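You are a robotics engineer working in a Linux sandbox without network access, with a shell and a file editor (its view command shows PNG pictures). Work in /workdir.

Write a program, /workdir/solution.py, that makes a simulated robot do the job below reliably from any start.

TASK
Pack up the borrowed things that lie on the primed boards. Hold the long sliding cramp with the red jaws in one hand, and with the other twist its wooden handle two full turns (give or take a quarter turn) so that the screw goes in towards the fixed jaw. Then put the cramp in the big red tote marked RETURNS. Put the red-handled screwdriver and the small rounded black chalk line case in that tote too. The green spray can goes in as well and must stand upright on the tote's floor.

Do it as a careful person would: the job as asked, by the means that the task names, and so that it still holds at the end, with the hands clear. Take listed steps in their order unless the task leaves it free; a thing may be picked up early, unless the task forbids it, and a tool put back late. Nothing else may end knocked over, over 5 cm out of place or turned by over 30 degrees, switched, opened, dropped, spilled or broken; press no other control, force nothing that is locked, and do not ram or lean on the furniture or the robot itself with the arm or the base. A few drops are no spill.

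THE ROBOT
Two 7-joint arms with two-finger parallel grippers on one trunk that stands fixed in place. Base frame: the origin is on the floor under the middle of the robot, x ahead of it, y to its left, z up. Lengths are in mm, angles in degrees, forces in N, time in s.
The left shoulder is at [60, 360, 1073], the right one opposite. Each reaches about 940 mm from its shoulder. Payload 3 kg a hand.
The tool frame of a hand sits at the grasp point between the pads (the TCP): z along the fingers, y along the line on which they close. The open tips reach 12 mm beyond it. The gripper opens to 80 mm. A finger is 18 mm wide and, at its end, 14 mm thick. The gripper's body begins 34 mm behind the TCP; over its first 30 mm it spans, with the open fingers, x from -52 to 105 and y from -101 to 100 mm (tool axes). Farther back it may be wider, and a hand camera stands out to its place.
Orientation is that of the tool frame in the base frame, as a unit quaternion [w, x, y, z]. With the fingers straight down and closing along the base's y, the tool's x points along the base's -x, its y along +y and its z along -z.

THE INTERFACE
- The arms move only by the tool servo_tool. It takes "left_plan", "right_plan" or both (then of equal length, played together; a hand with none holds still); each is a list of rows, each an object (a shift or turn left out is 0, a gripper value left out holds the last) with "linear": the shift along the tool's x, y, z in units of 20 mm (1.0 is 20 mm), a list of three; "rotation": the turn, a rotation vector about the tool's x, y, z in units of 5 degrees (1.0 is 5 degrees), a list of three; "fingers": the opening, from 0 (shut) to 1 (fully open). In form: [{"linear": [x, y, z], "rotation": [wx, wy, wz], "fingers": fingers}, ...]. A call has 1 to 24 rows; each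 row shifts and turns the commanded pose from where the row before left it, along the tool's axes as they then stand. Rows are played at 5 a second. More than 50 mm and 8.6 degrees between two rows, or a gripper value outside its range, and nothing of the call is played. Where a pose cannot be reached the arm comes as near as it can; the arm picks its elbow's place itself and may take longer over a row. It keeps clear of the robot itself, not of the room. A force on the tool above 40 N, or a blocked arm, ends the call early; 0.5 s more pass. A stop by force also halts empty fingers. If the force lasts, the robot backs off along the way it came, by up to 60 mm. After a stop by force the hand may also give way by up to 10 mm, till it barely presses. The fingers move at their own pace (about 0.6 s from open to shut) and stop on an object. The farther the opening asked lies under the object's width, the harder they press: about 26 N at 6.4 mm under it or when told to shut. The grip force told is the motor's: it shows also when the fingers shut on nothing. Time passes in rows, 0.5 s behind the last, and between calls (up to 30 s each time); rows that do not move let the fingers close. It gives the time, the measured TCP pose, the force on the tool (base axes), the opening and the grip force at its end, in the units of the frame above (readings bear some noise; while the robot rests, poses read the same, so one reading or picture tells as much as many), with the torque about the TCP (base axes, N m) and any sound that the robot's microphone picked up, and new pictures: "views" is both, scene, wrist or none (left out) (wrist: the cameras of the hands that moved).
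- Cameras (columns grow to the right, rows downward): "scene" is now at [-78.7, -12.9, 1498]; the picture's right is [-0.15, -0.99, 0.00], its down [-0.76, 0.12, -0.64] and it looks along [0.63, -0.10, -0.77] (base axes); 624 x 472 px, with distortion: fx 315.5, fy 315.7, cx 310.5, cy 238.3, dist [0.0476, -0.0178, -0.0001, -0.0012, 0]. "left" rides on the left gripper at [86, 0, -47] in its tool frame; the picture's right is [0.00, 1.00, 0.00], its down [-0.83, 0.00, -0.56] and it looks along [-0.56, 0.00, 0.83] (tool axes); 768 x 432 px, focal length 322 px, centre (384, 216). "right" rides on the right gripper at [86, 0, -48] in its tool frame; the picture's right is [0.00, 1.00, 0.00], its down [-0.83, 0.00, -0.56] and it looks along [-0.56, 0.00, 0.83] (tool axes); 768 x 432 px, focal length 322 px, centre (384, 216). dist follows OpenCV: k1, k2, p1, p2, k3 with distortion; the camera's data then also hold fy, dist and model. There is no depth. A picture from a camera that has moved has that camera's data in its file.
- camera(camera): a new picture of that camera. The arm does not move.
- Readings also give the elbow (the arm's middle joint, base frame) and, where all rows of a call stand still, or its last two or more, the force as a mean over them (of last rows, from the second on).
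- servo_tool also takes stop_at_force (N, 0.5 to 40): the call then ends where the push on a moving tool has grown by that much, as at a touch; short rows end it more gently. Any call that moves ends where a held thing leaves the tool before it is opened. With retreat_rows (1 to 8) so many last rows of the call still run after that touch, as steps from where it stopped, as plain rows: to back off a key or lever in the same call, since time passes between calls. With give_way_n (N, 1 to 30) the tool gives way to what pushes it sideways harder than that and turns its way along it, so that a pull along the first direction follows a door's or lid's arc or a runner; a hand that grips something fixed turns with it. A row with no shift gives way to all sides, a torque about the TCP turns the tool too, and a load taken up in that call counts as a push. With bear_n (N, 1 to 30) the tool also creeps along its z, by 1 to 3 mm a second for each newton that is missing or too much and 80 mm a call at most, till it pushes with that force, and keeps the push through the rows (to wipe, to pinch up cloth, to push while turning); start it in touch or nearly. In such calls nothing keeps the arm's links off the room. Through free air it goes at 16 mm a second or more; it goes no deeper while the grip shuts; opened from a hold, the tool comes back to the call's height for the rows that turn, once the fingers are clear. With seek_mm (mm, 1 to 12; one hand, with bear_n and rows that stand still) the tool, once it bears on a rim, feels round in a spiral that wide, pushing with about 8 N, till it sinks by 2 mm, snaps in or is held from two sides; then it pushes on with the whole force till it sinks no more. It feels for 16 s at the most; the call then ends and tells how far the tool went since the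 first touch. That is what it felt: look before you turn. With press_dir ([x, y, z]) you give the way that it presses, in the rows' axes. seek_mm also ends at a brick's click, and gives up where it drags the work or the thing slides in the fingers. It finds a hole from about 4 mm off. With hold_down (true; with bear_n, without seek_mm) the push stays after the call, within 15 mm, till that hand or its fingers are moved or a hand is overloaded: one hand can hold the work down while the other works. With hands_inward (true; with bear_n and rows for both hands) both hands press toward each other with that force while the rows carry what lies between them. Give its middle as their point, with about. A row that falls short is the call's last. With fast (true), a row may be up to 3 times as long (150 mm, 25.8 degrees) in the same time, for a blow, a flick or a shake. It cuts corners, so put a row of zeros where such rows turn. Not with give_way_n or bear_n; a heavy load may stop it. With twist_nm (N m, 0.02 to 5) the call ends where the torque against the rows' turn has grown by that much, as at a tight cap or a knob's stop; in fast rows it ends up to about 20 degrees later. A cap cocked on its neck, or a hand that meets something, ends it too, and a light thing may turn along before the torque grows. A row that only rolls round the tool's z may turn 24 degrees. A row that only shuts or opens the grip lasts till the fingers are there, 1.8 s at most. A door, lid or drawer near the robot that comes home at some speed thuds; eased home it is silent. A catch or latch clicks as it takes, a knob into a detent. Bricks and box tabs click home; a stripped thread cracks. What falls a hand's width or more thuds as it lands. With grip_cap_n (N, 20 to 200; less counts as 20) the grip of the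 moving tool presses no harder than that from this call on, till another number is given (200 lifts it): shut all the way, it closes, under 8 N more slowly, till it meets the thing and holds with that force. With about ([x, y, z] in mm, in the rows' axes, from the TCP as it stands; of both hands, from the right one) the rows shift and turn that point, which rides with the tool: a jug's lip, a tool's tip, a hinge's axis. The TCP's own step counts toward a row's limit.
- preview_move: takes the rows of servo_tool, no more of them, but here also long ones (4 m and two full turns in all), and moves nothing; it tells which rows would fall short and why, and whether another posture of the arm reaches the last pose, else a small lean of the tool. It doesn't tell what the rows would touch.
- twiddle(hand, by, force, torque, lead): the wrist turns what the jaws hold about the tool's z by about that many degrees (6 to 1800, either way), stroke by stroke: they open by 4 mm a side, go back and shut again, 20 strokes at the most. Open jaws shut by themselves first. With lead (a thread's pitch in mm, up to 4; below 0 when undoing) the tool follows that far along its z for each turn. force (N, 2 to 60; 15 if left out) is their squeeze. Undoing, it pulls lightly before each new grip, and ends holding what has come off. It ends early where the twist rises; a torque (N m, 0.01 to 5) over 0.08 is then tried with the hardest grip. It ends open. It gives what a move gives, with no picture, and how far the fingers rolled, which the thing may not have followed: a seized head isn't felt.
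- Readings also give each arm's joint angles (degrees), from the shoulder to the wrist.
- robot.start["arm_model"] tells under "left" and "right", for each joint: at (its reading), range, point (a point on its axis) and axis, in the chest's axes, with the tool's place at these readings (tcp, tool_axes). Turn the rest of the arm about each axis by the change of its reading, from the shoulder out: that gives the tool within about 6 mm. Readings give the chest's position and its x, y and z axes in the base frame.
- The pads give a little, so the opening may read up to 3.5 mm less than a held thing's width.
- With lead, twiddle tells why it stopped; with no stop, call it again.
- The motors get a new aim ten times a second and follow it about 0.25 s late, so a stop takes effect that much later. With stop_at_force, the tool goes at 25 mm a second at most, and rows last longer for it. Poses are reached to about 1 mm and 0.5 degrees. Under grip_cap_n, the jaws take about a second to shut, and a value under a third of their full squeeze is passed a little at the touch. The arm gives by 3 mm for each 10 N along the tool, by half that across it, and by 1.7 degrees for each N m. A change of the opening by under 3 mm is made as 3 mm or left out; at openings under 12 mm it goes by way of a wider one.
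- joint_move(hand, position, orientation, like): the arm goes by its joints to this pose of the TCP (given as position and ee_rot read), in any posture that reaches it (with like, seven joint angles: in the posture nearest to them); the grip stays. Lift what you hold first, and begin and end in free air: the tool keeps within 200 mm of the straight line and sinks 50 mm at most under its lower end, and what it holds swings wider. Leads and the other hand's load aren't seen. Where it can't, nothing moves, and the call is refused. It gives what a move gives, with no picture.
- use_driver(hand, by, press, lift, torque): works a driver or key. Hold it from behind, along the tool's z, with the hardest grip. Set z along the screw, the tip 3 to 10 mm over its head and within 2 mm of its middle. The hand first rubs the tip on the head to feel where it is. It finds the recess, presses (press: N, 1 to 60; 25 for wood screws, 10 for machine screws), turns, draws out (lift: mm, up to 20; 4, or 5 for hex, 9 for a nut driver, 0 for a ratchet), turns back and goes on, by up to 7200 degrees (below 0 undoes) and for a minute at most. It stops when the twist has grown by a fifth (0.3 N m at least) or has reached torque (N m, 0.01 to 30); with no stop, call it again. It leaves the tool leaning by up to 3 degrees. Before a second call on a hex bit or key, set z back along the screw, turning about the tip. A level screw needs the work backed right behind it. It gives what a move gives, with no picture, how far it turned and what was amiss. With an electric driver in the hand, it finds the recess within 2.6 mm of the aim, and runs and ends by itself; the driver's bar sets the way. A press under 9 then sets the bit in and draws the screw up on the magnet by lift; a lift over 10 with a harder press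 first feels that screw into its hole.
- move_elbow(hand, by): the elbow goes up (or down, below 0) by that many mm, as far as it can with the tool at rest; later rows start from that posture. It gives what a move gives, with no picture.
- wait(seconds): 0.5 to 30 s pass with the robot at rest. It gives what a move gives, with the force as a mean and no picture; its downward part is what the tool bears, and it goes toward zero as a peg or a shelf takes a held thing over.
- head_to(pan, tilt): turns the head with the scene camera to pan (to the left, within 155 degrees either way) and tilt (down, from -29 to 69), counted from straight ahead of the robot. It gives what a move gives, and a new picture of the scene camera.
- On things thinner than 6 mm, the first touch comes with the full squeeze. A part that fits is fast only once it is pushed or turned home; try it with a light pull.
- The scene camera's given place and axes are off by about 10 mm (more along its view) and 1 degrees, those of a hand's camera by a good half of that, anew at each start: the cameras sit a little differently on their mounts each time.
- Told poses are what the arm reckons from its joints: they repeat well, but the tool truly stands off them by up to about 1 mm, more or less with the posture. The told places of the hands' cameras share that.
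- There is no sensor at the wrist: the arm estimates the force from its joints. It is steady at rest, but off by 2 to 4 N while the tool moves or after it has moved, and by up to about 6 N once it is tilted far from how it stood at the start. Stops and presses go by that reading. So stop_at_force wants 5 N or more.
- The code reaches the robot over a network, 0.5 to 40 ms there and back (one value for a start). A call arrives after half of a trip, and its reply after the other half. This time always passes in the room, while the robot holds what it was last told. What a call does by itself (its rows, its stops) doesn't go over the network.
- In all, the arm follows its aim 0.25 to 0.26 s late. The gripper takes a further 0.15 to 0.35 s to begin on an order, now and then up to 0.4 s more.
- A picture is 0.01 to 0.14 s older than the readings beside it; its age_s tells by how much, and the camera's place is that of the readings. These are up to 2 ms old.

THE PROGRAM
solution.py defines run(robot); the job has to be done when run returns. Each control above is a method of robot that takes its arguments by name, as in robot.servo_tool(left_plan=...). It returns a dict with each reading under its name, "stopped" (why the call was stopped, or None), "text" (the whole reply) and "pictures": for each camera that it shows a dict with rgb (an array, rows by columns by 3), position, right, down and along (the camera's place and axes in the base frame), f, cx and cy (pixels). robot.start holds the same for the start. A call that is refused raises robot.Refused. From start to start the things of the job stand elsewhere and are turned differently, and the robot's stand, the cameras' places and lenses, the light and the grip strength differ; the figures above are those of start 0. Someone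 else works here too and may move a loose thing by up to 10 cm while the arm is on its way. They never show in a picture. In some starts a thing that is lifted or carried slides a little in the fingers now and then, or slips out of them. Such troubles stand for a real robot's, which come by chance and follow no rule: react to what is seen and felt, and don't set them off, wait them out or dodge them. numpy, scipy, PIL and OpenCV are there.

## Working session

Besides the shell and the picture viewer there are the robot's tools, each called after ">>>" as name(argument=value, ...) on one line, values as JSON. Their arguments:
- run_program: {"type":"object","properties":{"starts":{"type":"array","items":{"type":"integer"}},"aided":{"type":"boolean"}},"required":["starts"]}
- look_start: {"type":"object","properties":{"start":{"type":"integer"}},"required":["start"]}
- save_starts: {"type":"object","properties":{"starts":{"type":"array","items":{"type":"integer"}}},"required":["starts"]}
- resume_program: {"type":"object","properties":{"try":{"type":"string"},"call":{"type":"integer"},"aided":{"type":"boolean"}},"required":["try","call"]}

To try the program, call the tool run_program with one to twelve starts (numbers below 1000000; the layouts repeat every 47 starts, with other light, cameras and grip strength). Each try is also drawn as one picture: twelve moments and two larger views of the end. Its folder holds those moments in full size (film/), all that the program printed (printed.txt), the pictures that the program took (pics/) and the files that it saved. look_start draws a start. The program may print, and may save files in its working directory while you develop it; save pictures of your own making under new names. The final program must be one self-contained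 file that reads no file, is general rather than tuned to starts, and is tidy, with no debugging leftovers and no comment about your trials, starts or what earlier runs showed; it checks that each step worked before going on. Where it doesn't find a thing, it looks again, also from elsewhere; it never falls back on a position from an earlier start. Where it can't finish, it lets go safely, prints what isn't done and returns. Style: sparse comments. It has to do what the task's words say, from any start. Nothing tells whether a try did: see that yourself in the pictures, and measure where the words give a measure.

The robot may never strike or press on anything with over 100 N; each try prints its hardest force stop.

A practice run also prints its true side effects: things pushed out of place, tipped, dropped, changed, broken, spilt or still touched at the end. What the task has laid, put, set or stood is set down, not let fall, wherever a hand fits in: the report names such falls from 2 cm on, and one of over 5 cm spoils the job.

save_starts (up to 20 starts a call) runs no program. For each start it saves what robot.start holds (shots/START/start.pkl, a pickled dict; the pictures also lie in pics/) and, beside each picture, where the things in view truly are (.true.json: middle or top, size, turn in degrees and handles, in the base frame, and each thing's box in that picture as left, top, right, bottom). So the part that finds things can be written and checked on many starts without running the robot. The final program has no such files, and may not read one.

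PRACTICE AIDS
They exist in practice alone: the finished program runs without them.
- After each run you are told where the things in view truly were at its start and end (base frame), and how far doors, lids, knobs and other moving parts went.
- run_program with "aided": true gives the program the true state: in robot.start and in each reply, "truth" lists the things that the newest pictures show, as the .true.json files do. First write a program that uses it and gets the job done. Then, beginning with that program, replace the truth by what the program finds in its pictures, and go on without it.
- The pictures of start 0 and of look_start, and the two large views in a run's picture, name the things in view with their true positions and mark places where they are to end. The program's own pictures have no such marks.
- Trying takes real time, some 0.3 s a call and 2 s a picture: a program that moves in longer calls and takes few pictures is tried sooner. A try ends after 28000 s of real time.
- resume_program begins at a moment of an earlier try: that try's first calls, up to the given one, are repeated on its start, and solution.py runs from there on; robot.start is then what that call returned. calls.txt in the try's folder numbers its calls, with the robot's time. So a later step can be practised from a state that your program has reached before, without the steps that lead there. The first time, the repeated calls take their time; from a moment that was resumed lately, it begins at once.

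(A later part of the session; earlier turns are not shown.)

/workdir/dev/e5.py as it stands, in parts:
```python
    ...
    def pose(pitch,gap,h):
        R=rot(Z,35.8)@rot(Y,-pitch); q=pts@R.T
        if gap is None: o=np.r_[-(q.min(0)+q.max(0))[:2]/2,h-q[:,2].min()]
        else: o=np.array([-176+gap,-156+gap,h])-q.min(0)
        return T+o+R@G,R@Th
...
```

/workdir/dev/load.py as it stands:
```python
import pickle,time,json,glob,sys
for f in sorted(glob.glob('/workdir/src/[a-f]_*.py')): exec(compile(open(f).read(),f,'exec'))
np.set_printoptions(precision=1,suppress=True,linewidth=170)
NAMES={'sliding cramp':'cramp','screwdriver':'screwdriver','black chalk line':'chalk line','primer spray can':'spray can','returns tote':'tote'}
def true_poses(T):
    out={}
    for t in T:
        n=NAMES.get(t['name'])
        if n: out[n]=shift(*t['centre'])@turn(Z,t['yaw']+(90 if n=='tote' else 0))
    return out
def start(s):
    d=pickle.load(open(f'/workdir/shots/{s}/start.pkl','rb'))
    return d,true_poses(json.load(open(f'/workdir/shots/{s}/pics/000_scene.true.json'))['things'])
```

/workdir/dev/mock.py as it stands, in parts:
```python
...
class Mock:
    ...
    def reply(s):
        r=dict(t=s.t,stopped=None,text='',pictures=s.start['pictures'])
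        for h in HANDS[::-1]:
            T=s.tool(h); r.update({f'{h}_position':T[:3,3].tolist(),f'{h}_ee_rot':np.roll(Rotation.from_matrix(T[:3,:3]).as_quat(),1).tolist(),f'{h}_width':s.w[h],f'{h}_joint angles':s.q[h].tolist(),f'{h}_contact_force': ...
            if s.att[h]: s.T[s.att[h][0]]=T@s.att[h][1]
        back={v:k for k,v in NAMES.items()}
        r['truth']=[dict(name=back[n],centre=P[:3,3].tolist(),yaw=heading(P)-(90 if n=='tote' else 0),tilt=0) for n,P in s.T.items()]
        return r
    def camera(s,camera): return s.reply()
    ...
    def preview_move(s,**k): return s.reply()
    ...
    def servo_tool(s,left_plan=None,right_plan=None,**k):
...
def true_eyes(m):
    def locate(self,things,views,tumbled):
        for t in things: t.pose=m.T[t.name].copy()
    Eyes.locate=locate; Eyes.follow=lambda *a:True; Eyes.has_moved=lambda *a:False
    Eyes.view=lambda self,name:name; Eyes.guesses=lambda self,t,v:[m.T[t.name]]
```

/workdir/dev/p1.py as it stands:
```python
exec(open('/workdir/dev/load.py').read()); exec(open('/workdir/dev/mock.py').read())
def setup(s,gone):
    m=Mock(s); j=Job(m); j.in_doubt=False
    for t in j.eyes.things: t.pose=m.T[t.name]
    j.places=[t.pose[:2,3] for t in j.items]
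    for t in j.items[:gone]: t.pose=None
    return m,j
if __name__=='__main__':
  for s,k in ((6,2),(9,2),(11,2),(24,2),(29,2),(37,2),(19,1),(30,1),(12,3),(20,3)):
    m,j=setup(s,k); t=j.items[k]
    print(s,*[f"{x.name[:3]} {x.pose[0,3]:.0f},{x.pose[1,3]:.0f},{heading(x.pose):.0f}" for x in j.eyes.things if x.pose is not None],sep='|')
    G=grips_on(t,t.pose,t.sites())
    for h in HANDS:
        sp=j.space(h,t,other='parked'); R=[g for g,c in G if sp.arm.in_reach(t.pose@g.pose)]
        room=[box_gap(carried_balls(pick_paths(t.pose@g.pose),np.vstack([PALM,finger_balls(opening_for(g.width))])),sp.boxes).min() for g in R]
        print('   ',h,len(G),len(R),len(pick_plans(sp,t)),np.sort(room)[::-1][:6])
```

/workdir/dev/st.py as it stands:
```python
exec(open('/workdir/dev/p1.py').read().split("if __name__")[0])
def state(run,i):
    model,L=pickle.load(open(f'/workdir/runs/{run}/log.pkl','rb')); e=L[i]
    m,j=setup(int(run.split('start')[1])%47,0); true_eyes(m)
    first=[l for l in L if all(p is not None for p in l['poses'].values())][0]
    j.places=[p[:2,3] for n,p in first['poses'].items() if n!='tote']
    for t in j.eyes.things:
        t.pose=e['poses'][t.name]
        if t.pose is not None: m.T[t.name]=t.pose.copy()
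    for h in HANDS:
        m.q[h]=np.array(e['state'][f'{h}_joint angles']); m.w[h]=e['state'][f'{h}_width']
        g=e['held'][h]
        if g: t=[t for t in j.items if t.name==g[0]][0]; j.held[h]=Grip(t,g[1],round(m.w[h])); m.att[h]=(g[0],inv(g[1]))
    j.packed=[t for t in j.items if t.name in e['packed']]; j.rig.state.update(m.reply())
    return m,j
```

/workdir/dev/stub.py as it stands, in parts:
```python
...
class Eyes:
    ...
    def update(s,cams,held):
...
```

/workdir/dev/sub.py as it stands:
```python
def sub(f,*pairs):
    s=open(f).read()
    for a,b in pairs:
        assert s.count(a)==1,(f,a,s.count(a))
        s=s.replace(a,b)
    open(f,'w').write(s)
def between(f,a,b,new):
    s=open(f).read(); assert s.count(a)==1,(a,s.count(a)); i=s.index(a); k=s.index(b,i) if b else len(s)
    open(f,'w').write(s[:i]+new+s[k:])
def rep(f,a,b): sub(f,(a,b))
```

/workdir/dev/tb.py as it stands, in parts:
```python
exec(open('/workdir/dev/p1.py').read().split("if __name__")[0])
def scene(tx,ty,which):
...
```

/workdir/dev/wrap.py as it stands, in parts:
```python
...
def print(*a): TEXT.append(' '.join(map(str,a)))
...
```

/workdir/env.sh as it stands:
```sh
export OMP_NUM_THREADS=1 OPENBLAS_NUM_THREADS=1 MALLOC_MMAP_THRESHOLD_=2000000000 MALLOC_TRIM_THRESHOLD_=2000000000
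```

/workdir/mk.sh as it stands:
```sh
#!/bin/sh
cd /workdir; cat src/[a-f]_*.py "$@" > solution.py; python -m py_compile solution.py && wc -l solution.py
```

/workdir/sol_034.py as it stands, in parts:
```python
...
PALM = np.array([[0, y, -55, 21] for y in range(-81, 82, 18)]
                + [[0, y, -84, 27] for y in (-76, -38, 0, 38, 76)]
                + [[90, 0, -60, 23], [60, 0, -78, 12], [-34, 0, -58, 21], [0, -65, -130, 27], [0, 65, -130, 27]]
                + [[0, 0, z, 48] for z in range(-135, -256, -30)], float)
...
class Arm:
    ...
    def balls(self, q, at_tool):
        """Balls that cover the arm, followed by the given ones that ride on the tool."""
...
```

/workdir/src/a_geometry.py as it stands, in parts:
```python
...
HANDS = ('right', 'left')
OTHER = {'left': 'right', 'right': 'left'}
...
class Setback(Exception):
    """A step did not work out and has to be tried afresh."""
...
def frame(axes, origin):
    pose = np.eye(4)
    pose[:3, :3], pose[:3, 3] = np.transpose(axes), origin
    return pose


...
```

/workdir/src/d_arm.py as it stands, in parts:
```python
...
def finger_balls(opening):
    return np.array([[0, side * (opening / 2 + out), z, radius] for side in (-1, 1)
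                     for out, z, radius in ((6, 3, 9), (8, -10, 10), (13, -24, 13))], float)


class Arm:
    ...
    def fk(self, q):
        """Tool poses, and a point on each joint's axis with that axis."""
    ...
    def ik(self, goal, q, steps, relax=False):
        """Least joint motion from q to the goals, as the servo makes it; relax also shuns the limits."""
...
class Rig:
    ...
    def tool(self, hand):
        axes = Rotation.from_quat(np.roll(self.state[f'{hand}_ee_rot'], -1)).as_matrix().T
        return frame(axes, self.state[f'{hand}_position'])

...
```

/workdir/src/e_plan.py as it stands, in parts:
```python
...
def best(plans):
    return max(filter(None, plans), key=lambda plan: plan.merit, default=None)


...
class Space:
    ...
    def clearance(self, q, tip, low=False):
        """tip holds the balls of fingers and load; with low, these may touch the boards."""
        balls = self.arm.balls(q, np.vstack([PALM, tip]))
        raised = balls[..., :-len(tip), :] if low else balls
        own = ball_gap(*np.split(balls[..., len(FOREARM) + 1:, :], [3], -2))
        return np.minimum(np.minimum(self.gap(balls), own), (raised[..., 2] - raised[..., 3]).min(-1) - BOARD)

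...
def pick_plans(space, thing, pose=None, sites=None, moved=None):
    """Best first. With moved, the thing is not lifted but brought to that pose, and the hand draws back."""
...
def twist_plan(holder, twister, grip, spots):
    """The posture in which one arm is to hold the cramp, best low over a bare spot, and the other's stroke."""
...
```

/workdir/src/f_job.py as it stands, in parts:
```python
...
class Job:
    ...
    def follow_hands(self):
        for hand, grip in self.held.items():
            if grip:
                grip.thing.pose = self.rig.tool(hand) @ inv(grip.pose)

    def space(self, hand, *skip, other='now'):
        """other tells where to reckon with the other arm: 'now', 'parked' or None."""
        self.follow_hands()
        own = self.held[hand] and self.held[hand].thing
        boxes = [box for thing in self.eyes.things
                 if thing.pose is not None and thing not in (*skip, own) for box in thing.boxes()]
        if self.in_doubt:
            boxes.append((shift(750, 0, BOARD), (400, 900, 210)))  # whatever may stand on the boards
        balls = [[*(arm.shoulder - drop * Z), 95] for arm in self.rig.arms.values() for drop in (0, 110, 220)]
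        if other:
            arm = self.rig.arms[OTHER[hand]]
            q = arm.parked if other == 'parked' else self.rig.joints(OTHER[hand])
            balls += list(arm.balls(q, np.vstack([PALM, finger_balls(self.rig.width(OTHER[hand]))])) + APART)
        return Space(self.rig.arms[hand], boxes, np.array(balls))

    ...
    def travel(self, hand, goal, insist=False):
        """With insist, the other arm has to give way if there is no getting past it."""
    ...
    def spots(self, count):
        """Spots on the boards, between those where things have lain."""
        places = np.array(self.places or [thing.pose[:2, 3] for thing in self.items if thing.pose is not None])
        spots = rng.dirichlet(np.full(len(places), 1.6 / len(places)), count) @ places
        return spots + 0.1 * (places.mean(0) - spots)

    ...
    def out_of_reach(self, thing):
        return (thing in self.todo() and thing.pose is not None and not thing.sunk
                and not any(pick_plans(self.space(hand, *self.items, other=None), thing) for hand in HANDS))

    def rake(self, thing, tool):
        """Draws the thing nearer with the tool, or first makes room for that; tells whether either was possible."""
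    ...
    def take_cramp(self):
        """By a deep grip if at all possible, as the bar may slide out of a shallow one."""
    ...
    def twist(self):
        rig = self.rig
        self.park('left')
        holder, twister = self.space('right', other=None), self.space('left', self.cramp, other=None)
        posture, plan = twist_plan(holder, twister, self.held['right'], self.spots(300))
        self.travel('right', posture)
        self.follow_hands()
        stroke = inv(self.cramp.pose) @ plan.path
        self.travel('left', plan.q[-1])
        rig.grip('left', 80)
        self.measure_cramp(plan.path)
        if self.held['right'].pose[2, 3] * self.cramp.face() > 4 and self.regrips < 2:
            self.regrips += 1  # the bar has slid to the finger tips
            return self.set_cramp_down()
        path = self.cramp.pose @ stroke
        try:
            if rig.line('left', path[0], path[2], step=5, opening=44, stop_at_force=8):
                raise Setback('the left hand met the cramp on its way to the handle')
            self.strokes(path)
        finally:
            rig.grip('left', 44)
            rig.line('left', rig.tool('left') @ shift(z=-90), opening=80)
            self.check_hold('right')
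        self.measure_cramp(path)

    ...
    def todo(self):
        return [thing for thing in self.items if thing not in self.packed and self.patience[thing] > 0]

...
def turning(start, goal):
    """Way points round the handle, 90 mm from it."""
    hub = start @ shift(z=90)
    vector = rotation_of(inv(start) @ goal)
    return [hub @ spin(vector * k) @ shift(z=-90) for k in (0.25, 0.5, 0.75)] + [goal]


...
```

View /workdir/pics/f.png

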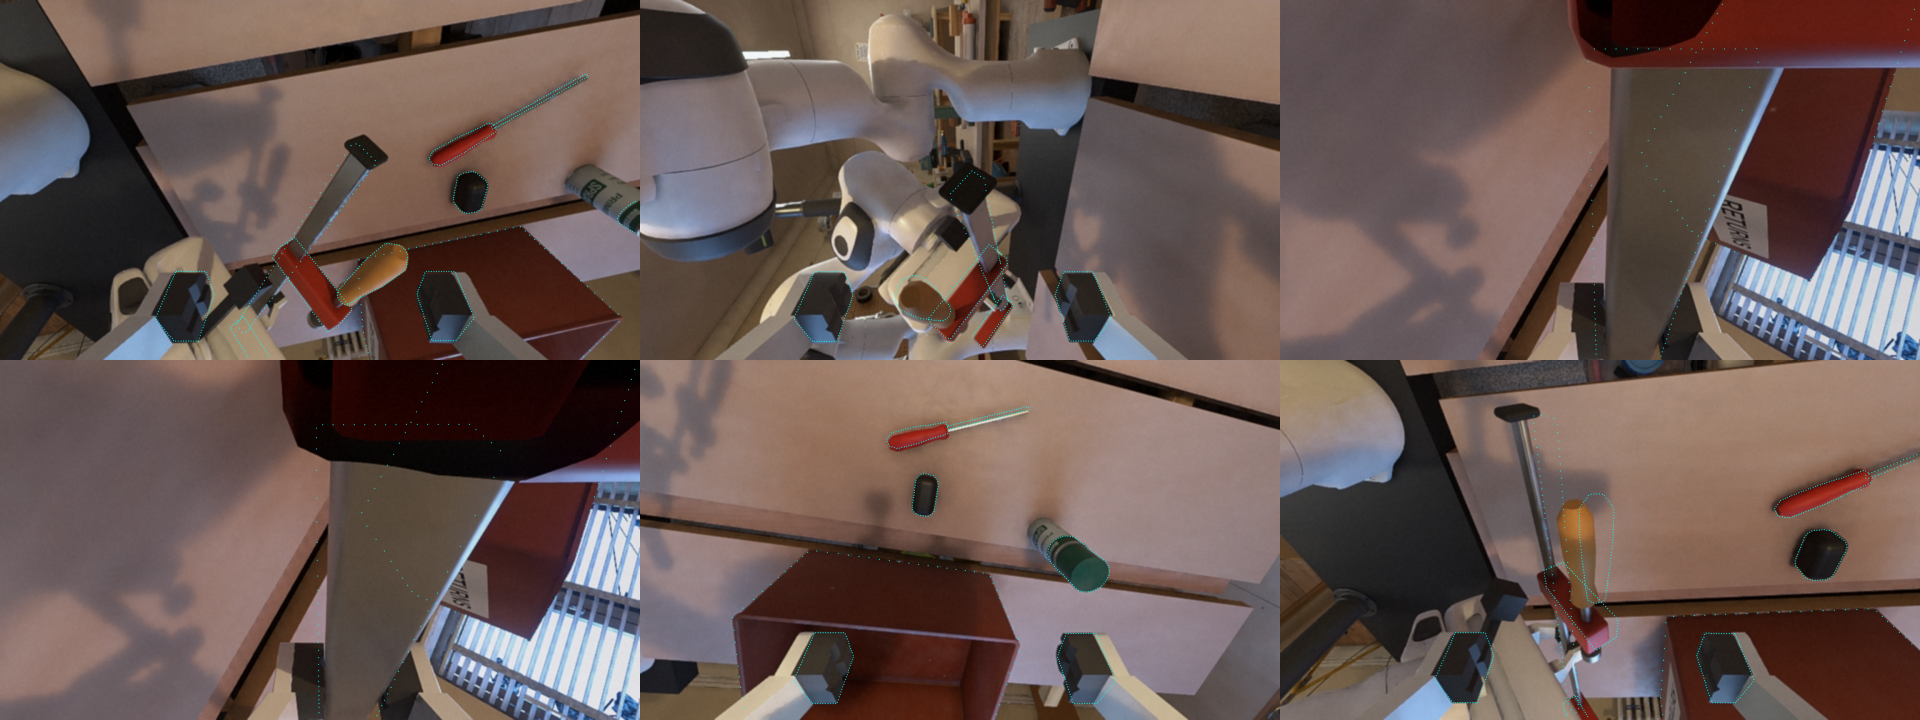

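```bash
cd /workdir && cat > solution.py <<'E'
def run(robot):
    s=robot.start
    keys=('left_position','left_width','left_joint angles','left_contact_force','right_position','right_contact_force','stopped')
    print({k:s[k] for k in keys}); print(s['text'][:400])
    robot.camera(camera='left'); robot.camera(camera='scene')
    s=robot.servo_tool(left_plan=[{'fingers':0}])
    print({k:s[k] for k in keys})
    robot.camera(camera='left'); robot.camera(camera='scene')
E
```

```text
(no output)
```

>>> resume_program(try="036_start229", call=57)

```text
start 229: the program ran to its end; ended at 106 s after 5 calls; force stops 0; side effects: sliding cramp1 is still touched; picture: runs/037_start229/film.png
truly, at the start (base frame, mm): sliding cramp middle [400.0, 221.0, 821.0], turned -90.0 degrees; sliding cramp handle middle [372.0, 90.0, 826.0], turned to 0.0 degrees (shut 0.0, open 2880.0); returns tote middle [680.0, -160.0, 912.0], turned -90.0 degrees; screwdriver middle [737.0, 264.0, 825.0], turned 24.0 degrees; black chalk line middle [701.0, 143.0, 834.0], turned 90.0 degrees; primer spray can middle [938.0, 106.0, 902.0], turned -90.0 degrees; tote top [680.0, -160.0, 816.0], turned -90.0 degrees; sliding cramp jaw middle [400.0, 160.0, 823.0], slid to -0.0 (shut 0.0, open 205.0); sliding cramp pad middle [372.0, 174.0, 823.0], slid to 0.0 (shut 0.0, open 16.0)
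truly, at the end (base frame, mm): sliding cramp middle [389.0, 184.0, 994.0], turned 64.0 degrees; sliding cramp handle middle [457.0, 283.0, 1051.0], turned to 0.0 degrees (shut 0.0, open 2880.0); returns tote middle [680.0, -160.0, 912.0], turned -90.0 degrees; screwdriver middle [739.0, 259.0, 824.0], turned 24.0 degrees; black chalk line middle [701.0, 143.0, 834.0], turned 90.0 degrees; primer spray can middle [938.0, 106.0, 902.0], turned -90.0 degrees; sliding cramp jaw middle [414.0, 236.0, 1011.0], slid to 0.5 (shut 0.0, open 205.0); sliding cramp pad middle [422.0, 211.0, 1027.0], slid to 0.0 (shut 0.0, open 16.0); pine bearer middle [640.0, 360.0, 727.0], turned -90.0 degrees
truly, parts that move: sliding cramp handle turns from 0 (shut) to 2880 (open) degrees: 0 at the start, 0 to 0 on the way, 0 at the end; sliding cramp jaw slides from 0 (shut) to 205 (open) mm: -0 at the start, -0 to 0.5 on the way, 0.5 at the end; sliding cramp pad slides from 0 (shut) to 16 (open) mm: 0 at the start, 0 to 0 on the way, 0 at the end
{'left_position': [442.6, 365.6, 1020.6], 'left_width': 43.7, 'left_joint angles': [-8.4, 29.2, 13.0, 100.2, -8.4, 134.1, -90.2], 'left_contact_force': [3.3, -3.1, -0.4], 'right_position': [359.8, 168.1, 960.1], 'right_contact_force': [-2.6, -1.0, -8.3], 'stopped': None}
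t: 104.7
left_position: [442.6, 365.6, 1020.6]
left_ee_rot: [-0.5, 0.567, 0.493, -0.431]
left_contact_force: [3.3, -3.1, -0.4]
left_ft_torque: [0.25, 0.27, -0.13]
left_width: 43.7
left_grip_force: 0.1
left_joint angles: [-8.4, 29.2, 13.0, 100.2, -8.4, 134.1, -90.2]
left_elbow: [284.9, 374.9, 1310.0]
right_position: [359.8, 168.1, 960.1]
right_ee_rot: [0.334, 0.818, 0.398, 0.247]
right_contact_forc
{'left_position': [441.9, 365.6, 1020.5], 'left_width': 14.9, 'left_joint angles': [-8.3, 28.7, 12.8, 100.6, -8.5, 133.5, -89.3], 'left_contact_force': [-1.3, -5.1, -0.8], 'right_position': [360.3, 168.2, 961.7], 'right_contact_force': [-1.3, 0.4, -4.3], 'stopped': None}
```

```bash
cd /workdir && cat > solution.py <<'E'
import numpy as np
from scipy.spatial.transform import Rotation
def run(robot):
    s=robot.start
    print(s['text'][:900])
    R=Rotation.from_quat(np.roll(s['right_ee_rot'],-1)).as_matrix()
    for d in ((-22,68,-33),(0,68,0),(-22,0,-33),(40,68,0),(0,68,60)):
        r=robot.preview_move(right_plan=[{'linear':(np.array(d)@R/20/4).tolist()}]*4)
        print(d,r['text'][:420])
E
```

```text
(no output)
```

>>> resume_program(try="036_start229", call=49)

```text
start 229: the program ran to its end; ended at 91 s after 5 calls; force stops 0; side effects: sliding cramp1 is still touched; picture: runs/038_start229/film.png
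truly, at the start (base frame, mm): sliding cramp middle [400.0, 221.0, 821.0], turned -90.0 degrees; sliding cramp handle middle [372.0, 90.0, 826.0], turned to 0.0 degrees (shut 0.0, open 2880.0); returns tote middle [680.0, -160.0, 912.0], turned -90.0 degrees; screwdriver middle [737.0, 264.0, 825.0], turned 24.0 degrees; black chalk line middle [701.0, 143.0, 834.0], turned 90.0 degrees; primer spray can middle [938.0, 106.0, 902.0], turned -90.0 degrees; tote top [680.0, -160.0, 816.0], turned -90.0 degrees; sliding cramp jaw middle [400.0, 160.0, 823.0], slid to -0.0 (shut 0.0, open 205.0); sliding cramp pad middle [372.0, 174.0, 823.0], slid to 0.0 (shut 0.0, open 16.0)
truly, at the end (base frame, mm): sliding cramp middle [391.0, 184.0, 991.0], turned 61.0 degrees; sliding cramp handle middle [466.0, 281.0, 1043.0], turned to -0.0 degrees (shut 0.0, open 2880.0); returns tote middle [680.0, -160.0, 912.0], turned -90.0 degrees; screwdriver middle [739.0, 259.0, 824.0], turned 24.0 degrees; black chalk line middle [701.0, 143.0, 834.0], turned 90.0 degrees; primer spray can middle [938.0, 106.0, 902.0], turned -90.0 degrees; sliding cramp jaw middle [419.0, 235.0, 1005.0], slid to 0.1 (shut 0.0, open 205.0); sliding cramp pad middle [426.0, 210.0, 1022.0], slid to 0.0 (shut 0.0, open 16.0); pine bearer middle [640.0, 360.0, 727.0], turned -90.0 degrees
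truly, parts that move: sliding cramp handle turns from 0 (shut) to 2880 (open) degrees: 0 at the start, 0 to 0 on the way, -0 at the end; sliding cramp jaw slides from 0 (shut) to 205 (open) mm: -0 at the start, -0 to 0.1 on the way, 0.1 at the end; sliding cramp pad slides from 0 (shut) to 16 (open) mm: 0 at the start, 0 to 0 on the way, 0 at the end
t: 90.9
left_position: [426.0, 530.6, 1362.9]
left_ee_rot: [0.157, -0.001, 0.985, 0.076]
left_contact_force: [-0.2, 0.3, -1.3]
left_ft_torque: [-0.14, -0.07, 0.04]
left_width: 33.8
left_grip_force: 0.1
left_joint angles: [-25.7, -35.0, 0.5, 115.0, 0.1, 80.0, -25.1]
left_elbow: [-42.1, 309.9, 1379.0]
right_position: [360.7, 168.0, 959.9]
right_ee_rot: [0.332, 0.822, 0.391, 0.247]
right_contact_force: [-1.9, -0.7, -6.0]
right_ft_torque: [0.14, -0.19, 0.34]
right_width: 18.0
right_grip_force: 30.8
right_joint angles: [67.8, 24.2, 5.7, 106.8, -53.6, 72.4, -129.4]
right_elbow: [129.9, -167.1, 1327.0]
right hand out of reach, approached as far as the arm can: row 11 (row 11: the arm would meet the other arm; short by 6.0 mm and 4.0 degrees)
right joints allow a turn about the tool's z of: [40.0, -80.0]
chest position: [0.1, 0.3, 1073.2]
chest axes: [[1.0, 0.0, -0.0001], [0.0, 1.0, -0.0001], [0
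(-22, 68, -33) right hand would fall short: row 1, 2, 3, 4 (row 1: the arm would meet the other arm; short by 20.0 mm and 0.0 degrees; no clear posture reaches the last pose from here; it does with the tool turned by [9.0, 12.0, 2.0] degrees about the base axes)
(0, 68, 0) right hand would fall short: row 1, 2, 3, 4 (row 1: the arm would meet the other arm; short by 17.0 mm and 0.0 degrees; no clear posture reaches the last pose from here; it does with the tool turned by [9.0, 12.0, 2.0] degrees about the base axes)
(-22, 0, -33) right hand would fall short: row 1, 2, 3, 4 (row 1: the arm would meet the other arm; short by 10.0 mm and 0.0 degrees; no clear posture reaches the last pose from here; it does with the tool turned by [9.0, 12.0, 2.0] degrees about the base axes)
(40, 68, 0) every row is in reach
(0, 68, 60) every row is in reach
```

```bash
cd /workdir && . ./env.sh && cp sol_034.py solution.py && grep -B3 -A3 refused runs/036_start22[2]/log.txt runs/036_start230/log.txt | cut -c14-140; python - <<'E'
exec(open('/workdir/dev/st.py').read())
for run,i in (('036_start229',14),('036_start231',26),('036_start231',33),('036_start229',21),('036_start231',40)):
    m,j=state(run,i); R,Lf=j.rig.arms['right'],j.rig.arms['left']
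    b=R.balls(m.q['right'],PALM); o=Lf.balls(Lf.parked,PALM)
    sh=np.array([[*(Lf.shoulder-d*Z),95] for d in (0,110,220)])
    g=norm(b[:,None,:3]-sh[:,:3],axis=2)-b[:,3:]-95; k=np.unravel_index(g.argmin(),g.shape)
    g2=norm(b[:,None,:3]-o[:,:3],axis=2)-b[:,3:]-o[:,3]; k2=np.unravel_index(g2.argmin(),g2.shape)
    print(run,i,'shoulder gap',g.min().round(),k,b[k[0]].round(),'arm gap',g2.min().round(),k2,o[k2[1]].round())
E
```

```text
t222/log.txt-   #12 cramp s0.4 m0.75 d[-4 0 -0 0 0 1] e
t222/log.txt-   #13 cramp s0.2 m0.74 d[-0 1 -0 0 0 -1] e
t222/log.txt-87 twist
t222/log.txt:95 joint_move was refused: it found no way there; nothing moved
t222/log.txt-   #16 cramp s1.5 m0.56 d[3 0 -4 3 1 0] e
t222/log.txt-   #19 cramp s1.6 m0.66 d[-2 -0 -0 -1 -1 -0] e
t222/log.txt-   turned 720 None grip [-37 30 -0]

t230/log.txt-   #19 cramp s1.5 m0.63 d[-0 -1 -1 -0 -0 1] e
t230/log.txt-   turned 720 None grip [-35 31 0]
t230/log.txt-180 lay_cramp
t230/log.txt:186 joint_move was refused: it found no way there; nothing moved
t230/log.txt-   #21 cramp s0.9 m0.78 d[1 0 1 1 -0 -1] e
t230/log.txt-   touch [709 -215 864]
t230/log.txt-   #22 cramp s0.4 m0.72 d[-2 3 -2 -1 -2 1] e
036_start229 14 shoulder gap 33.0 (np.int64(39), np.int64(0)) [ 191.  257. 1128.   48.] arm gap 175.0 (np.int64(39), np.int64(14)) [ -63.  303. 1267.   70.]
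036_start231 26 shoulder gap 37.0 (np.int64(39), np.int64(0)) [ 161.  211. 1078.   48.] arm gap 189.0 (np.int64(39), np.int64(14)) [ -63.  303. 1267.   70.]
036_start231 33 shoulder gap 41.0 (np.int64(39), np.int64(0)) [ 172.  227. 1131.   48.] arm gap 164.0 (np.int64(39), np.int64(14)) [ -63.  303. 1267.   70.]
036_start229 21 shoulder gap 58.0 (np.int64(39), np.int64(0)) [ 160.  189. 1104.   48.] arm gap 181.0 (np.int64(39), np.int64(14)) [ -63.  303. 1267.   70.]
036_start231 40 shoulder gap 130.0 (np.int64(39), np.int64(0)) [ 201.  147. 1169.   48.] arm gap 204.0 (np.int64(39), np.int64(14)) [ -63.  303. 1267.   70.]
```

```bash
cd /workdir && . ./env.sh && python - <<'E'
exec(open('dev/sub.py').read())
rep('src/f_job.py',"""        balls = [[*(arm.shoulder - drop * Z), 95] for arm in self.rig.arms.values() for drop in (0, 110, 220)]
        if other:
            arm = self.rig.arms[OTHER[hand]]
""","""        balls = [[*(arm.shoulder - drop * Z), 95] for arm in self.rig.arms.values() for drop in (0, 110, 220)]
        arm = self.rig.arms[OTHER[hand]]
        balls.append([*arm.shoulder, 138])
        if other:
""")
rep('src/f_job.py',"""        self.travel('right', posture)
        self.follow_hands()
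""","""        self.travel('right', posture)
        if not np.allclose(rig.tool('right'), holder.arm.fk(posture)[0][0], 0, (0.03, 0.03, 0.03, 8)):
            raise Setback('the right arm did not get to where it is to hold the cramp')
        self.follow_hands()
""")
E
cat > dev/tw.py <<'E'
exec(open('/workdir/dev/st.py').read())
for run in sys.argv[1:]:
    model,L=pickle.load(open(f'runs/{run}/log.pkl','rb')); i=[k for k,l in enumerate(L) if l['tag']=='measure_cramp'][0]
    m,j=state(run,i); out=[]
    for r in range(3):
        holder,tw=j.space('right',other=None),j.space('left',j.cramp,other=None)
        q,p=twist_plan(holder,tw,j.held['right'],j.spots(300)); out.append(f"{p.merit:.1f} {holder.arm.fk(q)[0][0,:3,3].round()} room {holder.clearance(q[None],finger_balls(18))[0]:.0f}")
    s=L[i]['state']; T=frame(Rotation.from_quat(np.roll(s['right_ee_rot'],-1)).as_matrix().T,s['right_position']); d=T-holder.arm.fk(np.array(s['right_joint angles']))[0][0]
    print(run,*out,'| fk err',np.abs(d[:3,:3]).max().round(3),np.abs(d[:3,3]).max().round(1),sep=' ; ')
E
python dev/tw.py 036_start229 036_start231 036_start222 036_start223 036_start225 036_start230 036_start218
```

```text
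036_start229 ; 4.7 [372. 125. 958.] room 55 ; 4.7 [483. 218. 947.] room 72 ; 4.8 [467. 212. 954.] room 72 ; | fk err ; 0.003 ; 0.7
036_start231 ; 4.8 [414. 187. 987.] room 69 ; 4.8 [368. 106. 980.] room 66 ; 5.0 [360. 130. 952.] room 21 ; | fk err ; 0.003 ; 1.0
036_start222 ; 3.8 [ 358.   92. 1084.] room 41 ; 3.6 [ 344.  101. 1022.] room 51 ; 4.1 [388.  88. 959.] room 40 ; | fk err ; 0.002 ; 1.1
036_start223 ; 4.7 [452. 174. 968.] room 72 ; 4.8 [461. 173. 953.] room 70 ; 4.8 [445. 204. 978.] room 39 ; | fk err ; 0.001 ; 0.8
036_start225 ; 4.5 [410. 215. 980.] room 55 ; 4.5 [414. 204. 983.] room 50 ; 4.8 [475. 218. 954.] room 66 ; | fk err ; 0.0 ; 0.7
036_start230 ; 4.8 [441. 150. 948.] room 72 ; 4.8 [408. 171. 965.] room 59 ; 4.8 [429. 165. 969.] room 72 ; | fk err ; 0.001 ; 1.0
036_start218 ; 5.0 [419. 155. 969.] room 39 ; 5.1 [437. 130. 968.] room 72 ; 5.2 [478. 162. 949.] room 70 ; | fk err ; 0.001 ; 0.5
```

```bash
cd /workdir && . ./env.sh && python - <<'E'
exec(open('dev/sub.py').read())
between('src/f_job.py',"""        self.travel('right', posture)
""","""        self.travel('left', plan.q[-1])
""","""        aim = holder.arm.fk(posture)[0][0]
        stroke = self.held['right'].pose @ inv(aim) @ plan.path
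        self.travel('right', posture)
        if not np.allclose(rig.tool('right'), aim, 0, (0.06, 0.06, 0.06, 15)):
            raise Setback('the right arm did not get to where it is to hold the cramp')
""")
E
sed -n '/def twist(self)/,/def lay_cramp/p' src/f_job.py; (timeout 570 python dev/m2.py $(seq 19 2 46) > /tmp/a.txt 2>&1 & timeout 570 python dev/m2.py $(seq 20 2 46) > /tmp/b.txt 2>&1; wait); cat /tmp/a.txt /tmp/b.txt | sed -E 's/\((noskim[^)]*|[0-9]+:[0-9+]+)\) ?//g' | cut -c1-220
```

```text
    def twist(self):
        rig = self.rig
        self.park('left')
        holder, twister = self.space('right', other=None), self.space('left', self.cramp, other=None)
        posture, plan = twist_plan(holder, twister, self.held['right'], self.spots(300))
        aim = holder.arm.fk(posture)[0][0]
        stroke = self.held['right'].pose @ inv(aim) @ plan.path
        self.travel('right', posture)
        if not np.allclose(rig.tool('right'), aim, 0, (0.06, 0.06, 0.06, 15)):
            raise Setback('the right arm did not get to where it is to hold the cramp')
        self.travel('left', plan.q[-1])
        rig.grip('left', 80)
        self.measure_cramp(plan.path)
        if self.held['right'].pose[2, 3] * self.cramp.face() > 4 and self.regrips < 2:
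            self.regrips += 1  # the bar has slid to the finger tips
            return self.set_cramp_down()
        path = self.cramp.pose @ stroke
        try:
            if rig.line('left', path[0], path[2], step=5, opening=44, stop_at_force=8):
                raise Setback('the left hand met the cramp on its way to the handle')
            self.strokes(path)
        finally:
            rig.grip('left', 44)
            rig.line('left', rig.tool('left') @ shift(z=-90), opening=80)
            self.check_hold('right')
        self.measure_cramp(path)

    def lay_cramp(self):
19 L:cra0 R:cra10 L:spr0 R:scr0 L:spr0 L:cha30 R:cha15 R:spr0  114s 
21 L:cra15 R:cra28 R:scr0 R:cha30 L:spr20  46s 
23 L:cra15 R:cra10 R:scr15 L:cha30 L:spr35  43s 
25 L:cra15 R:cra28 R:scr15 L:cha15 R:cha30 R:spr20  61s 
27 L:cra0 R:cra10 R:scr0 R:cha0 R:spr50  39s 
29 L:cra15 R:cra28 R:scr15 L:spr0 RAKE R:scr11 R:scr15 RAKE R:scr11 R:scr15 R:scr15 L:cha40 R:cha40 R:spr35 miss96 137s Setback: the fingers did not get hold of the screwdriver. MISS survey rise line play right [  35.   
31 L:cra15 R:cra28 L:scr30 L:cha15 R:cha15 L:spr35  48s 
33 L:cra42 R:cra10 R:scr15 L:cha15 R:cha0 R:spr20  60s 
20 RAKE L:cha40 RAKE L:cra35 L:cra20 L:cra0 L:cra15 L:cra0 R:cra0 R:scr15 R:cha15 L:spr20  134s Setback: the fingers did not get hold of the cramp. 
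22 L:cra15 R:cra10 L:scr30 R:scr30 R:cha0 L:spr35  59s 
24 L:cra15 R:cra10 R:scr15 L:spr20 L:cha30 R:spr0  69s 
26 L:cra15 R:cra10 R:scr0 R:cha40 L:spr20  46s 
28 L:cra28 L:cra42 L:cra30 R:cra0 L:scr15 L:cha40 L:spr35  60s Setback: the fingers did not get hold of the cramp. 
30 L:cra30 R:cra10 L:spr35 R:scr30 R:cha15 R:spr0  64s 
32 L:cra15 R:cra10 R:scr0 R:cha15 L:spr35  49s 
34 L:cra15 R:cra28 R:scr15 L:cha15 L:spr65 miss117 47s MISS twist measure_cramp line play left [-164.  -62.  130.   42.   22.  166. -112.] [ 566.  392. 1106.] 
36 L:cra42 R:cra10 L:scr15 R:cha15 L:spr50  34s 
```

```bash
cd /workdir && . ./env.sh && cat > dev/tw2.py <<'E'
exec(open('/workdir/dev/p1.py').read().split("if __name__")[0])
for s in map(int,sys.argv[1:]):
    m,j=setup(s,0); true_eyes(m)
    for h in HANDS: m.q[h]=j.rig.arms[h].parked
    j.rig.state.update(m.reply())
    try: j.take_cramp()
    except Setback as e: print(s,e); continue
    if not j.held['right']: print(s,'relay'); continue
    for r in range(5):
        holder,tw=j.space('right',other=None),j.space('left',j.cramp,other=None)
        q,p=twist_plan(holder,tw,j.held['right'],j.spots(300))
        way=np.array(turning(p.path[-1],p.path[0])); qq=p.q[-1:]; worst=0
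        for a,b in zip([p.path[-1],*way[:-1]],way):
            qq,ms=tw.arm.ik(b[None],qq,10); worst=max(worst,ms[0])
        print(s,f"{p.merit:.1f}",holder.arm.fk(q)[0][0,:3,3].round(),p.q[0].round(),p.q[-1].round(),f'miss {worst:.0f} back {np.abs(qq-p.q[0]).max():.0f}')
E
(python dev/tw2.py 34 36 > /tmp/a.txt 2>&1 & python - > /tmp/b.txt 2>&1 <<'E'
exec(open('/workdir/dev/p1.py').read().split("if __name__")[0])
for s in (29,5,37,23,24,11,20):
    m,j=setup(s,0)
    for t in (j.chalk,j.can):
        print(s,t.name,t.pose[:2,3].round(),[[(len(p),round(p[0].merit,1)) if p else 0 for p in [pick_plans(j.space(h,*j.items,other=None),t) for _ in range(4)]] for h in HANDS])
E
wait); cat /tmp/a.txt; sed 's/np.float64//g' /tmp/b.txt
```

```text
34 3.6 [ 365.  111. 1091.] [-18.  41.  21.  90.  28. 160. -53.] [-24. -24.  24. 116.  11. 108. -86.] miss 0 back 2
34 3.5 [ 403.  189. 1008.] [-35.  62.  35.  76.  17. 158. -44.] [ -62.  -26.   49.  125.   17.   95. -100.] miss 0 back 4
34 3.2 [ 384.  125. 1078.] [ -9.  28.   1.  99.  26. 151. -69.] [ -6. -39.   8. 132.   9.  96. -69.] miss 0 back 0
34 3.7 [ 350.  106. 1074.] [-14.  45.  21.  85.  23. 160. -56.] [-22. -24.  25. 119.  10. 103. -89.] miss 0 back 2
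34 3.7 [ 492.  200. 1039.] [-39.  53.  29.  77.  29. 151. -44.] [-47. -24.  33. 124.  16.  92. -79.] miss 0 back 4
36 4.3 [ 451.  223. 1045.] [-12.  31. -12.  95.  23. 151. -77.] [ -7. -39.  -1. 136.   3.  89. -63.] miss 0 back 2
36 4.2 [ 498.  220. 1067.] [-17.  38.  -4.  79.  29. 157. -67.] [-11. -31.   4. 128.   4.  88. -67.] miss 0 back 1
36 4.3 [ 508.  214. 1052.] [-19.  35.   0.  78.  25. 149. -67.] [-14. -39.   9. 138.   3.  76. -66.] miss 0 back 1
36 4.3 [ 501.  210. 1052.] [-44.  52.  28.  87.  39. 152. -39.] [-52. -14.  35. 113.  15. 104. -74.] miss 0 back 3
36 4.1 [ 484.  203. 1063.] [-21.  34.  -2.  93.  33. 151. -65.] [-15. -32.   6. 129.   8.  91. -62.] miss 0 back 1
29 chalk line [941. 196.] [[0, 0, 0, 0], [0, (1, (-0.3)), (1, (-0.4)), (1, (-0.4))]]
29 spray can [725. 154.] [[(51, (1.8)), (52, (1.8)), (53, (1.8)), (52, (1.8))], [(156, (2.0)), (155, (2.0)), (154, (2.0)), (155, (2.0))]]
5 chalk line [902. 113.] [[0, 0, 0, 0], [(12, (1.5)), (12, (1.5)), (12, (1.5)), (12, (1.5))]]
5 spray can [925. 187.] [[0, 0, 0, 0], [(42, (1.5)), (42, (1.5)), (42, (1.5)), (42, (1.5))]]
37 chalk line [886. 204.] [[0, 0, 0, 0], [(4, (0.7)), (4, (0.7)), (4, (0.7)), (4, (0.8))]]
37 spray can [731. 291.] [[0, 0, 0, 0], [(170, (2.0)), (169, (2.0)), (170, (2.0)), (169, (2.0))]]
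23 chalk line [875. 127.] [[0, 0, 0, 0], [(6, (0.8)), (6, (0.8)), (6, (0.9)), (6, (0.8))]]
23 spray can [839. 231.] [[0, 0, 0, 0], [(98, (1.9)), (98, (1.9)), (98, (1.9)), (99, (1.9))]]
24 chalk line [872. 108.] [[0, 0, 0, 0], [(17, (1.7)), (17, (1.7)), (17, (1.7)), (17, (1.8))]]
24 spray can [771. 160.] [[(32, (1.5)), (32, (1.5)), (30, (1.5)), (31, (1.5))], [(136, (2.0)), (136, (2.0)), (137, (2.0)), (137, (2.0))]]
11 chalk line [874.  12.] [[0, 0, 0, 0], [(2, (0.1)), (2, (0.2)), (2, (0.2)), (2, (0.1))]]
11 spray can [759. 149.] [[(45, (1.6)), (45, (1.7)), (44, (1.6)), (44, (1.6))], [(149, (2.0)), (149, (2.0)), (149, (2.0)), (149, (2.0))]]
20 chalk line [904.  63.] [[0, 0, 0, 0], [(2, (-0.1)), (2, (-0.2)), (2, (-0.1)), (2, (-0.1))]]
20 spray can [990.  30.] [[0, 0, 0, 0], [0, 0, 0, 0]]
```

```bash
cd /workdir && . ./env.sh && python - <<'E'
exec(open('dev/sub.py').read())
between('src/f_job.py',"    def out_of_reach(self, thing):","    def rake(self, thing, tool):",'''    def out_of_reach(self, thing):
        """While the cramp is at hand to draw it nearer, this includes what the arms only just get to."""
        if thing not in self.todo() or thing.pose is None or thing.sunk:
            return False
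        pick = best(plan for hand in HANDS for plan in pick_plans(self.space(hand, *self.items, other=None), thing))
        return not pick or pick.merit < -0.25 and self.cramp in self.todo()

''')
E
cat > dev/far.py <<'E'

_oor=Job.out_of_reach
def oor(self,thing):
    if thing is self.chalk and thing in self.todo() and thing.pose is not None:
        if self.cramp in self.todo(): return False
        if (self.driver in self.packed or J.get('far')) and J.get('far',0)<6 and norm(thing.pose[:3,3]-self.rig.arms['left'].shoulder)>888:
            J['far']=J.get('far',0)+1; return True
    return _oor(self,thing)
Job.out_of_reach=oor
E
./mk.sh dev/wrap.py dev/far.py
```

```text
1984 solution.py
```

>>> run_program(starts=[240,264], aided=true)

```text
start 240: the program ran to its end; ended at 863 s after 396 calls; force stops 0; side effects: none; picture: runs/039_start240/film.png
truly, at the start (base frame, mm): sliding cramp middle [400.0, 171.0, 821.0], turned -90.0 degrees; sliding cramp handle middle [372.0, 41.0, 826.0], turned to 0.0 degrees (shut 0.0, open 2880.0); returns tote middle [680.0, -210.0, 912.0], turned -90.0 degrees; screwdriver middle [539.0, 225.0, 824.0], turned 108.0 degrees; black chalk line middle [902.0, 113.0, 834.0], turned 3.0 degrees; primer spray can middle [925.0, 187.0, 902.0], turned -170.0 degrees; tote top [680.0, -210.0, 816.0], turned -90.0 degrees
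truly, at the end (base frame, mm): sliding cramp middle [673.0, -223.0, 870.0], turned -145.0 degrees; sliding cramp handle middle [557.0, -269.0, 896.0], turned to 729.5 degrees (shut 0.0, open 2880.0); returns tote middle [691.0, -223.0, 912.0], turned -91.0 degrees; screwdriver middle [731.0, -276.0, 828.0], turned -152.0 degrees; black chalk line middle [737.0, -138.0, 838.0], turned 112.0 degrees; primer spray can middle [653.0, -144.0, 906.0], turned 82.0 degrees
truly, parts that move: sliding cramp handle turns from 0 (shut) to 2880 (open) degrees: 0 at the start, 0 to 729.5 on the way, 729.5 at the end; sliding cramp pad slides from 0 (shut) to 16 (open) mm: 0 at the start, 0 to 4.1 on the way, 4.1 at the end; sliding cramp jaw slides from 0 (shut) to 205 (open) mm: -0 at the start, -0 to 1.8 on the way, 1.8 at the end
1 setbacks

start 264: the program ran to its end; ended at 786 s after 367 calls; force stops 0; side effects: none; picture: runs/039_start264/film.png
truly, at the start (base frame, mm): sliding cramp middle [450.0, 171.0, 821.0], turned -90.0 degrees; sliding cramp handle middle [422.0, 40.0, 826.0], turned to 0.0 degrees (shut 0.0, open 2880.0); returns tote middle [730.0, -210.0, 912.0], turned -90.0 degrees; screwdriver middle [599.0, 160.0, 824.0], turned -60.0 degrees; black chalk line middle [941.0, 196.0, 834.0], turned -102.0 degrees; primer spray can middle [725.0, 154.0, 902.0], turned 53.0 degrees; tote top [730.0, -210.0, 816.0], turned -90.0 degrees
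truly, at the end (base frame, mm): sliding cramp middle [750.0, -207.0, 870.0], turned 36.0 degrees; sliding cramp handle middle [865.0, -159.0, 896.0], turned to 727.5 degrees (shut 0.0, open 2880.0); returns tote middle [732.0, -208.0, 912.0], turned -90.0 degrees; screwdriver middle [687.0, -186.0, 864.0], turned -43.0 degrees; black chalk line middle [795.0, -262.0, 838.0], turned -58.0 degrees; primer spray can middle [717.0, -107.0, 906.0], turned 89.0 degrees; tote top [732.0, -208.0, 816.0], turned -90.0 degrees
truly, parts that move: sliding cramp handle turns from 0 (shut) to 2880 (open) degrees: 0 at the start, 0 to 727.5 on the way, 727.5 at the end; sliding cramp jaw slides from 0 (shut) to 205 (open) mm: -0 at the start, -0 to 2.2 on the way, 2.2 at the end; sliding cramp pad slides from 0 (shut) to 16 (open) mm: 0 at the start, 0 to 4 on the way, 4 at the end
0 setbacks
```

```bash
cd /workdir && . ./env.sh; for s in 240 264; do grep -v '^   ' runs/039_start$s/log.txt | cut -c1-110 | tr '\n' ';'; echo; echo; done; ./mk.sh; awk 'length>120' solution.py; grep -n "open(\|pickle\|truth" solution.py
```

```text
27 survey [-0 -0 0] [-0 -1 -1]t2 [-1 -1 0]t23 [0 -1 -0] [0 -1 -0];27 pick left cramp 1.4 [0.0 -0.3 -1.0];59 pick right cramp 3.7 [-0.0 0.2 -1.0];90 twist;189 lay_cramp;232 pick right screwdriver 1.7 [0.0 -0.0 -1.0];272 put right 2.8 [766 -248 833];304 rake;304 make_room;304 pick right screwdriver 1.4 [0.0 0.2 -1.0];340 put right 4.4 [390 156 830];368 rake;368 make_room;397 pick left spray can 1.5 [0.5 -0.3 -0.8];411 put left 1.4 [547 227 973];431 rake;431 pick left screwdriver 1.5 [-0.0 0.0 -1.0];528 survey [1 0 0] NONE [1 1 -0];552 put left 2.4 [585 96 826];597 pick right screwdriver 1.7 [-0.0 -0.0 -1.0];614 put right 3.6 [773 -250 829];Setback: the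 chalk line is not to be seen.;677 survey [1 -0 -0] [1 -1 -0] [1 -0 -0];677 pick left chalk line 1.8 [0.3 0.0 -1.0];710 put left 3.6 [703 148 830];750 pick right chalk line 1.9 [-0.0 0.3 -1.0];766 put right 4.3 [737 -139 838];795 pick right spray can 1.9 [0.0 0.0 -1.0];832 put right 6.2 [655 -146 968];863 end; real 2212 cpu 260;

28 survey [-1 -0 1] [-0 -1 1]t2 [-1 -1 0]t23 [-0 -1 0] [-0 -0 0];28 set_cramp_down;28 pick right cramp 1.5 [-0.0 0.5 -0.9];71 put right 1.7 [444 134 828];105 pick left cramp 1.0 [0.1 -0.5 -0.9];119 pick right cramp 3.6 [0.1 -0.2 -1.0];145 twist;238 lay_cramp;277 pick right screwdriver 1.8 [-0.1 0.2 -1.0];316 put right 2.4 [717 -275 851];349 rake;349 make_room;349 pick right screwdriver 1.9 [-0.0 0.1 -1.0];383 put right 4.6 [482 145 825];412 rake;423 pick left screwdriver 1.2 [0.5 0.1 -0.9];475 survey [-1 1 1] [-0 -0 0] [-1 -0 0];493 put left 3.3 [502 230 827];543 pick right screwdriver 1.3 [0.1 0.5 -0.9];559 put right 1.6 [657 -149 853];602 pick left chalk line 0.4 [0.2 -0.7 -0.6];618 put left 3.2 [501 163 833];667 pick right chalk line 1.6 [0.2 0.2 -1.0];685 put right 0.9 [794 -263 836];720 pick right spray can 1.8 [0.3 0.2 -0.9];752 put right 5.9 [713 -110 976];786 end; real 1974 cpu 235;

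1913 solution.py
```

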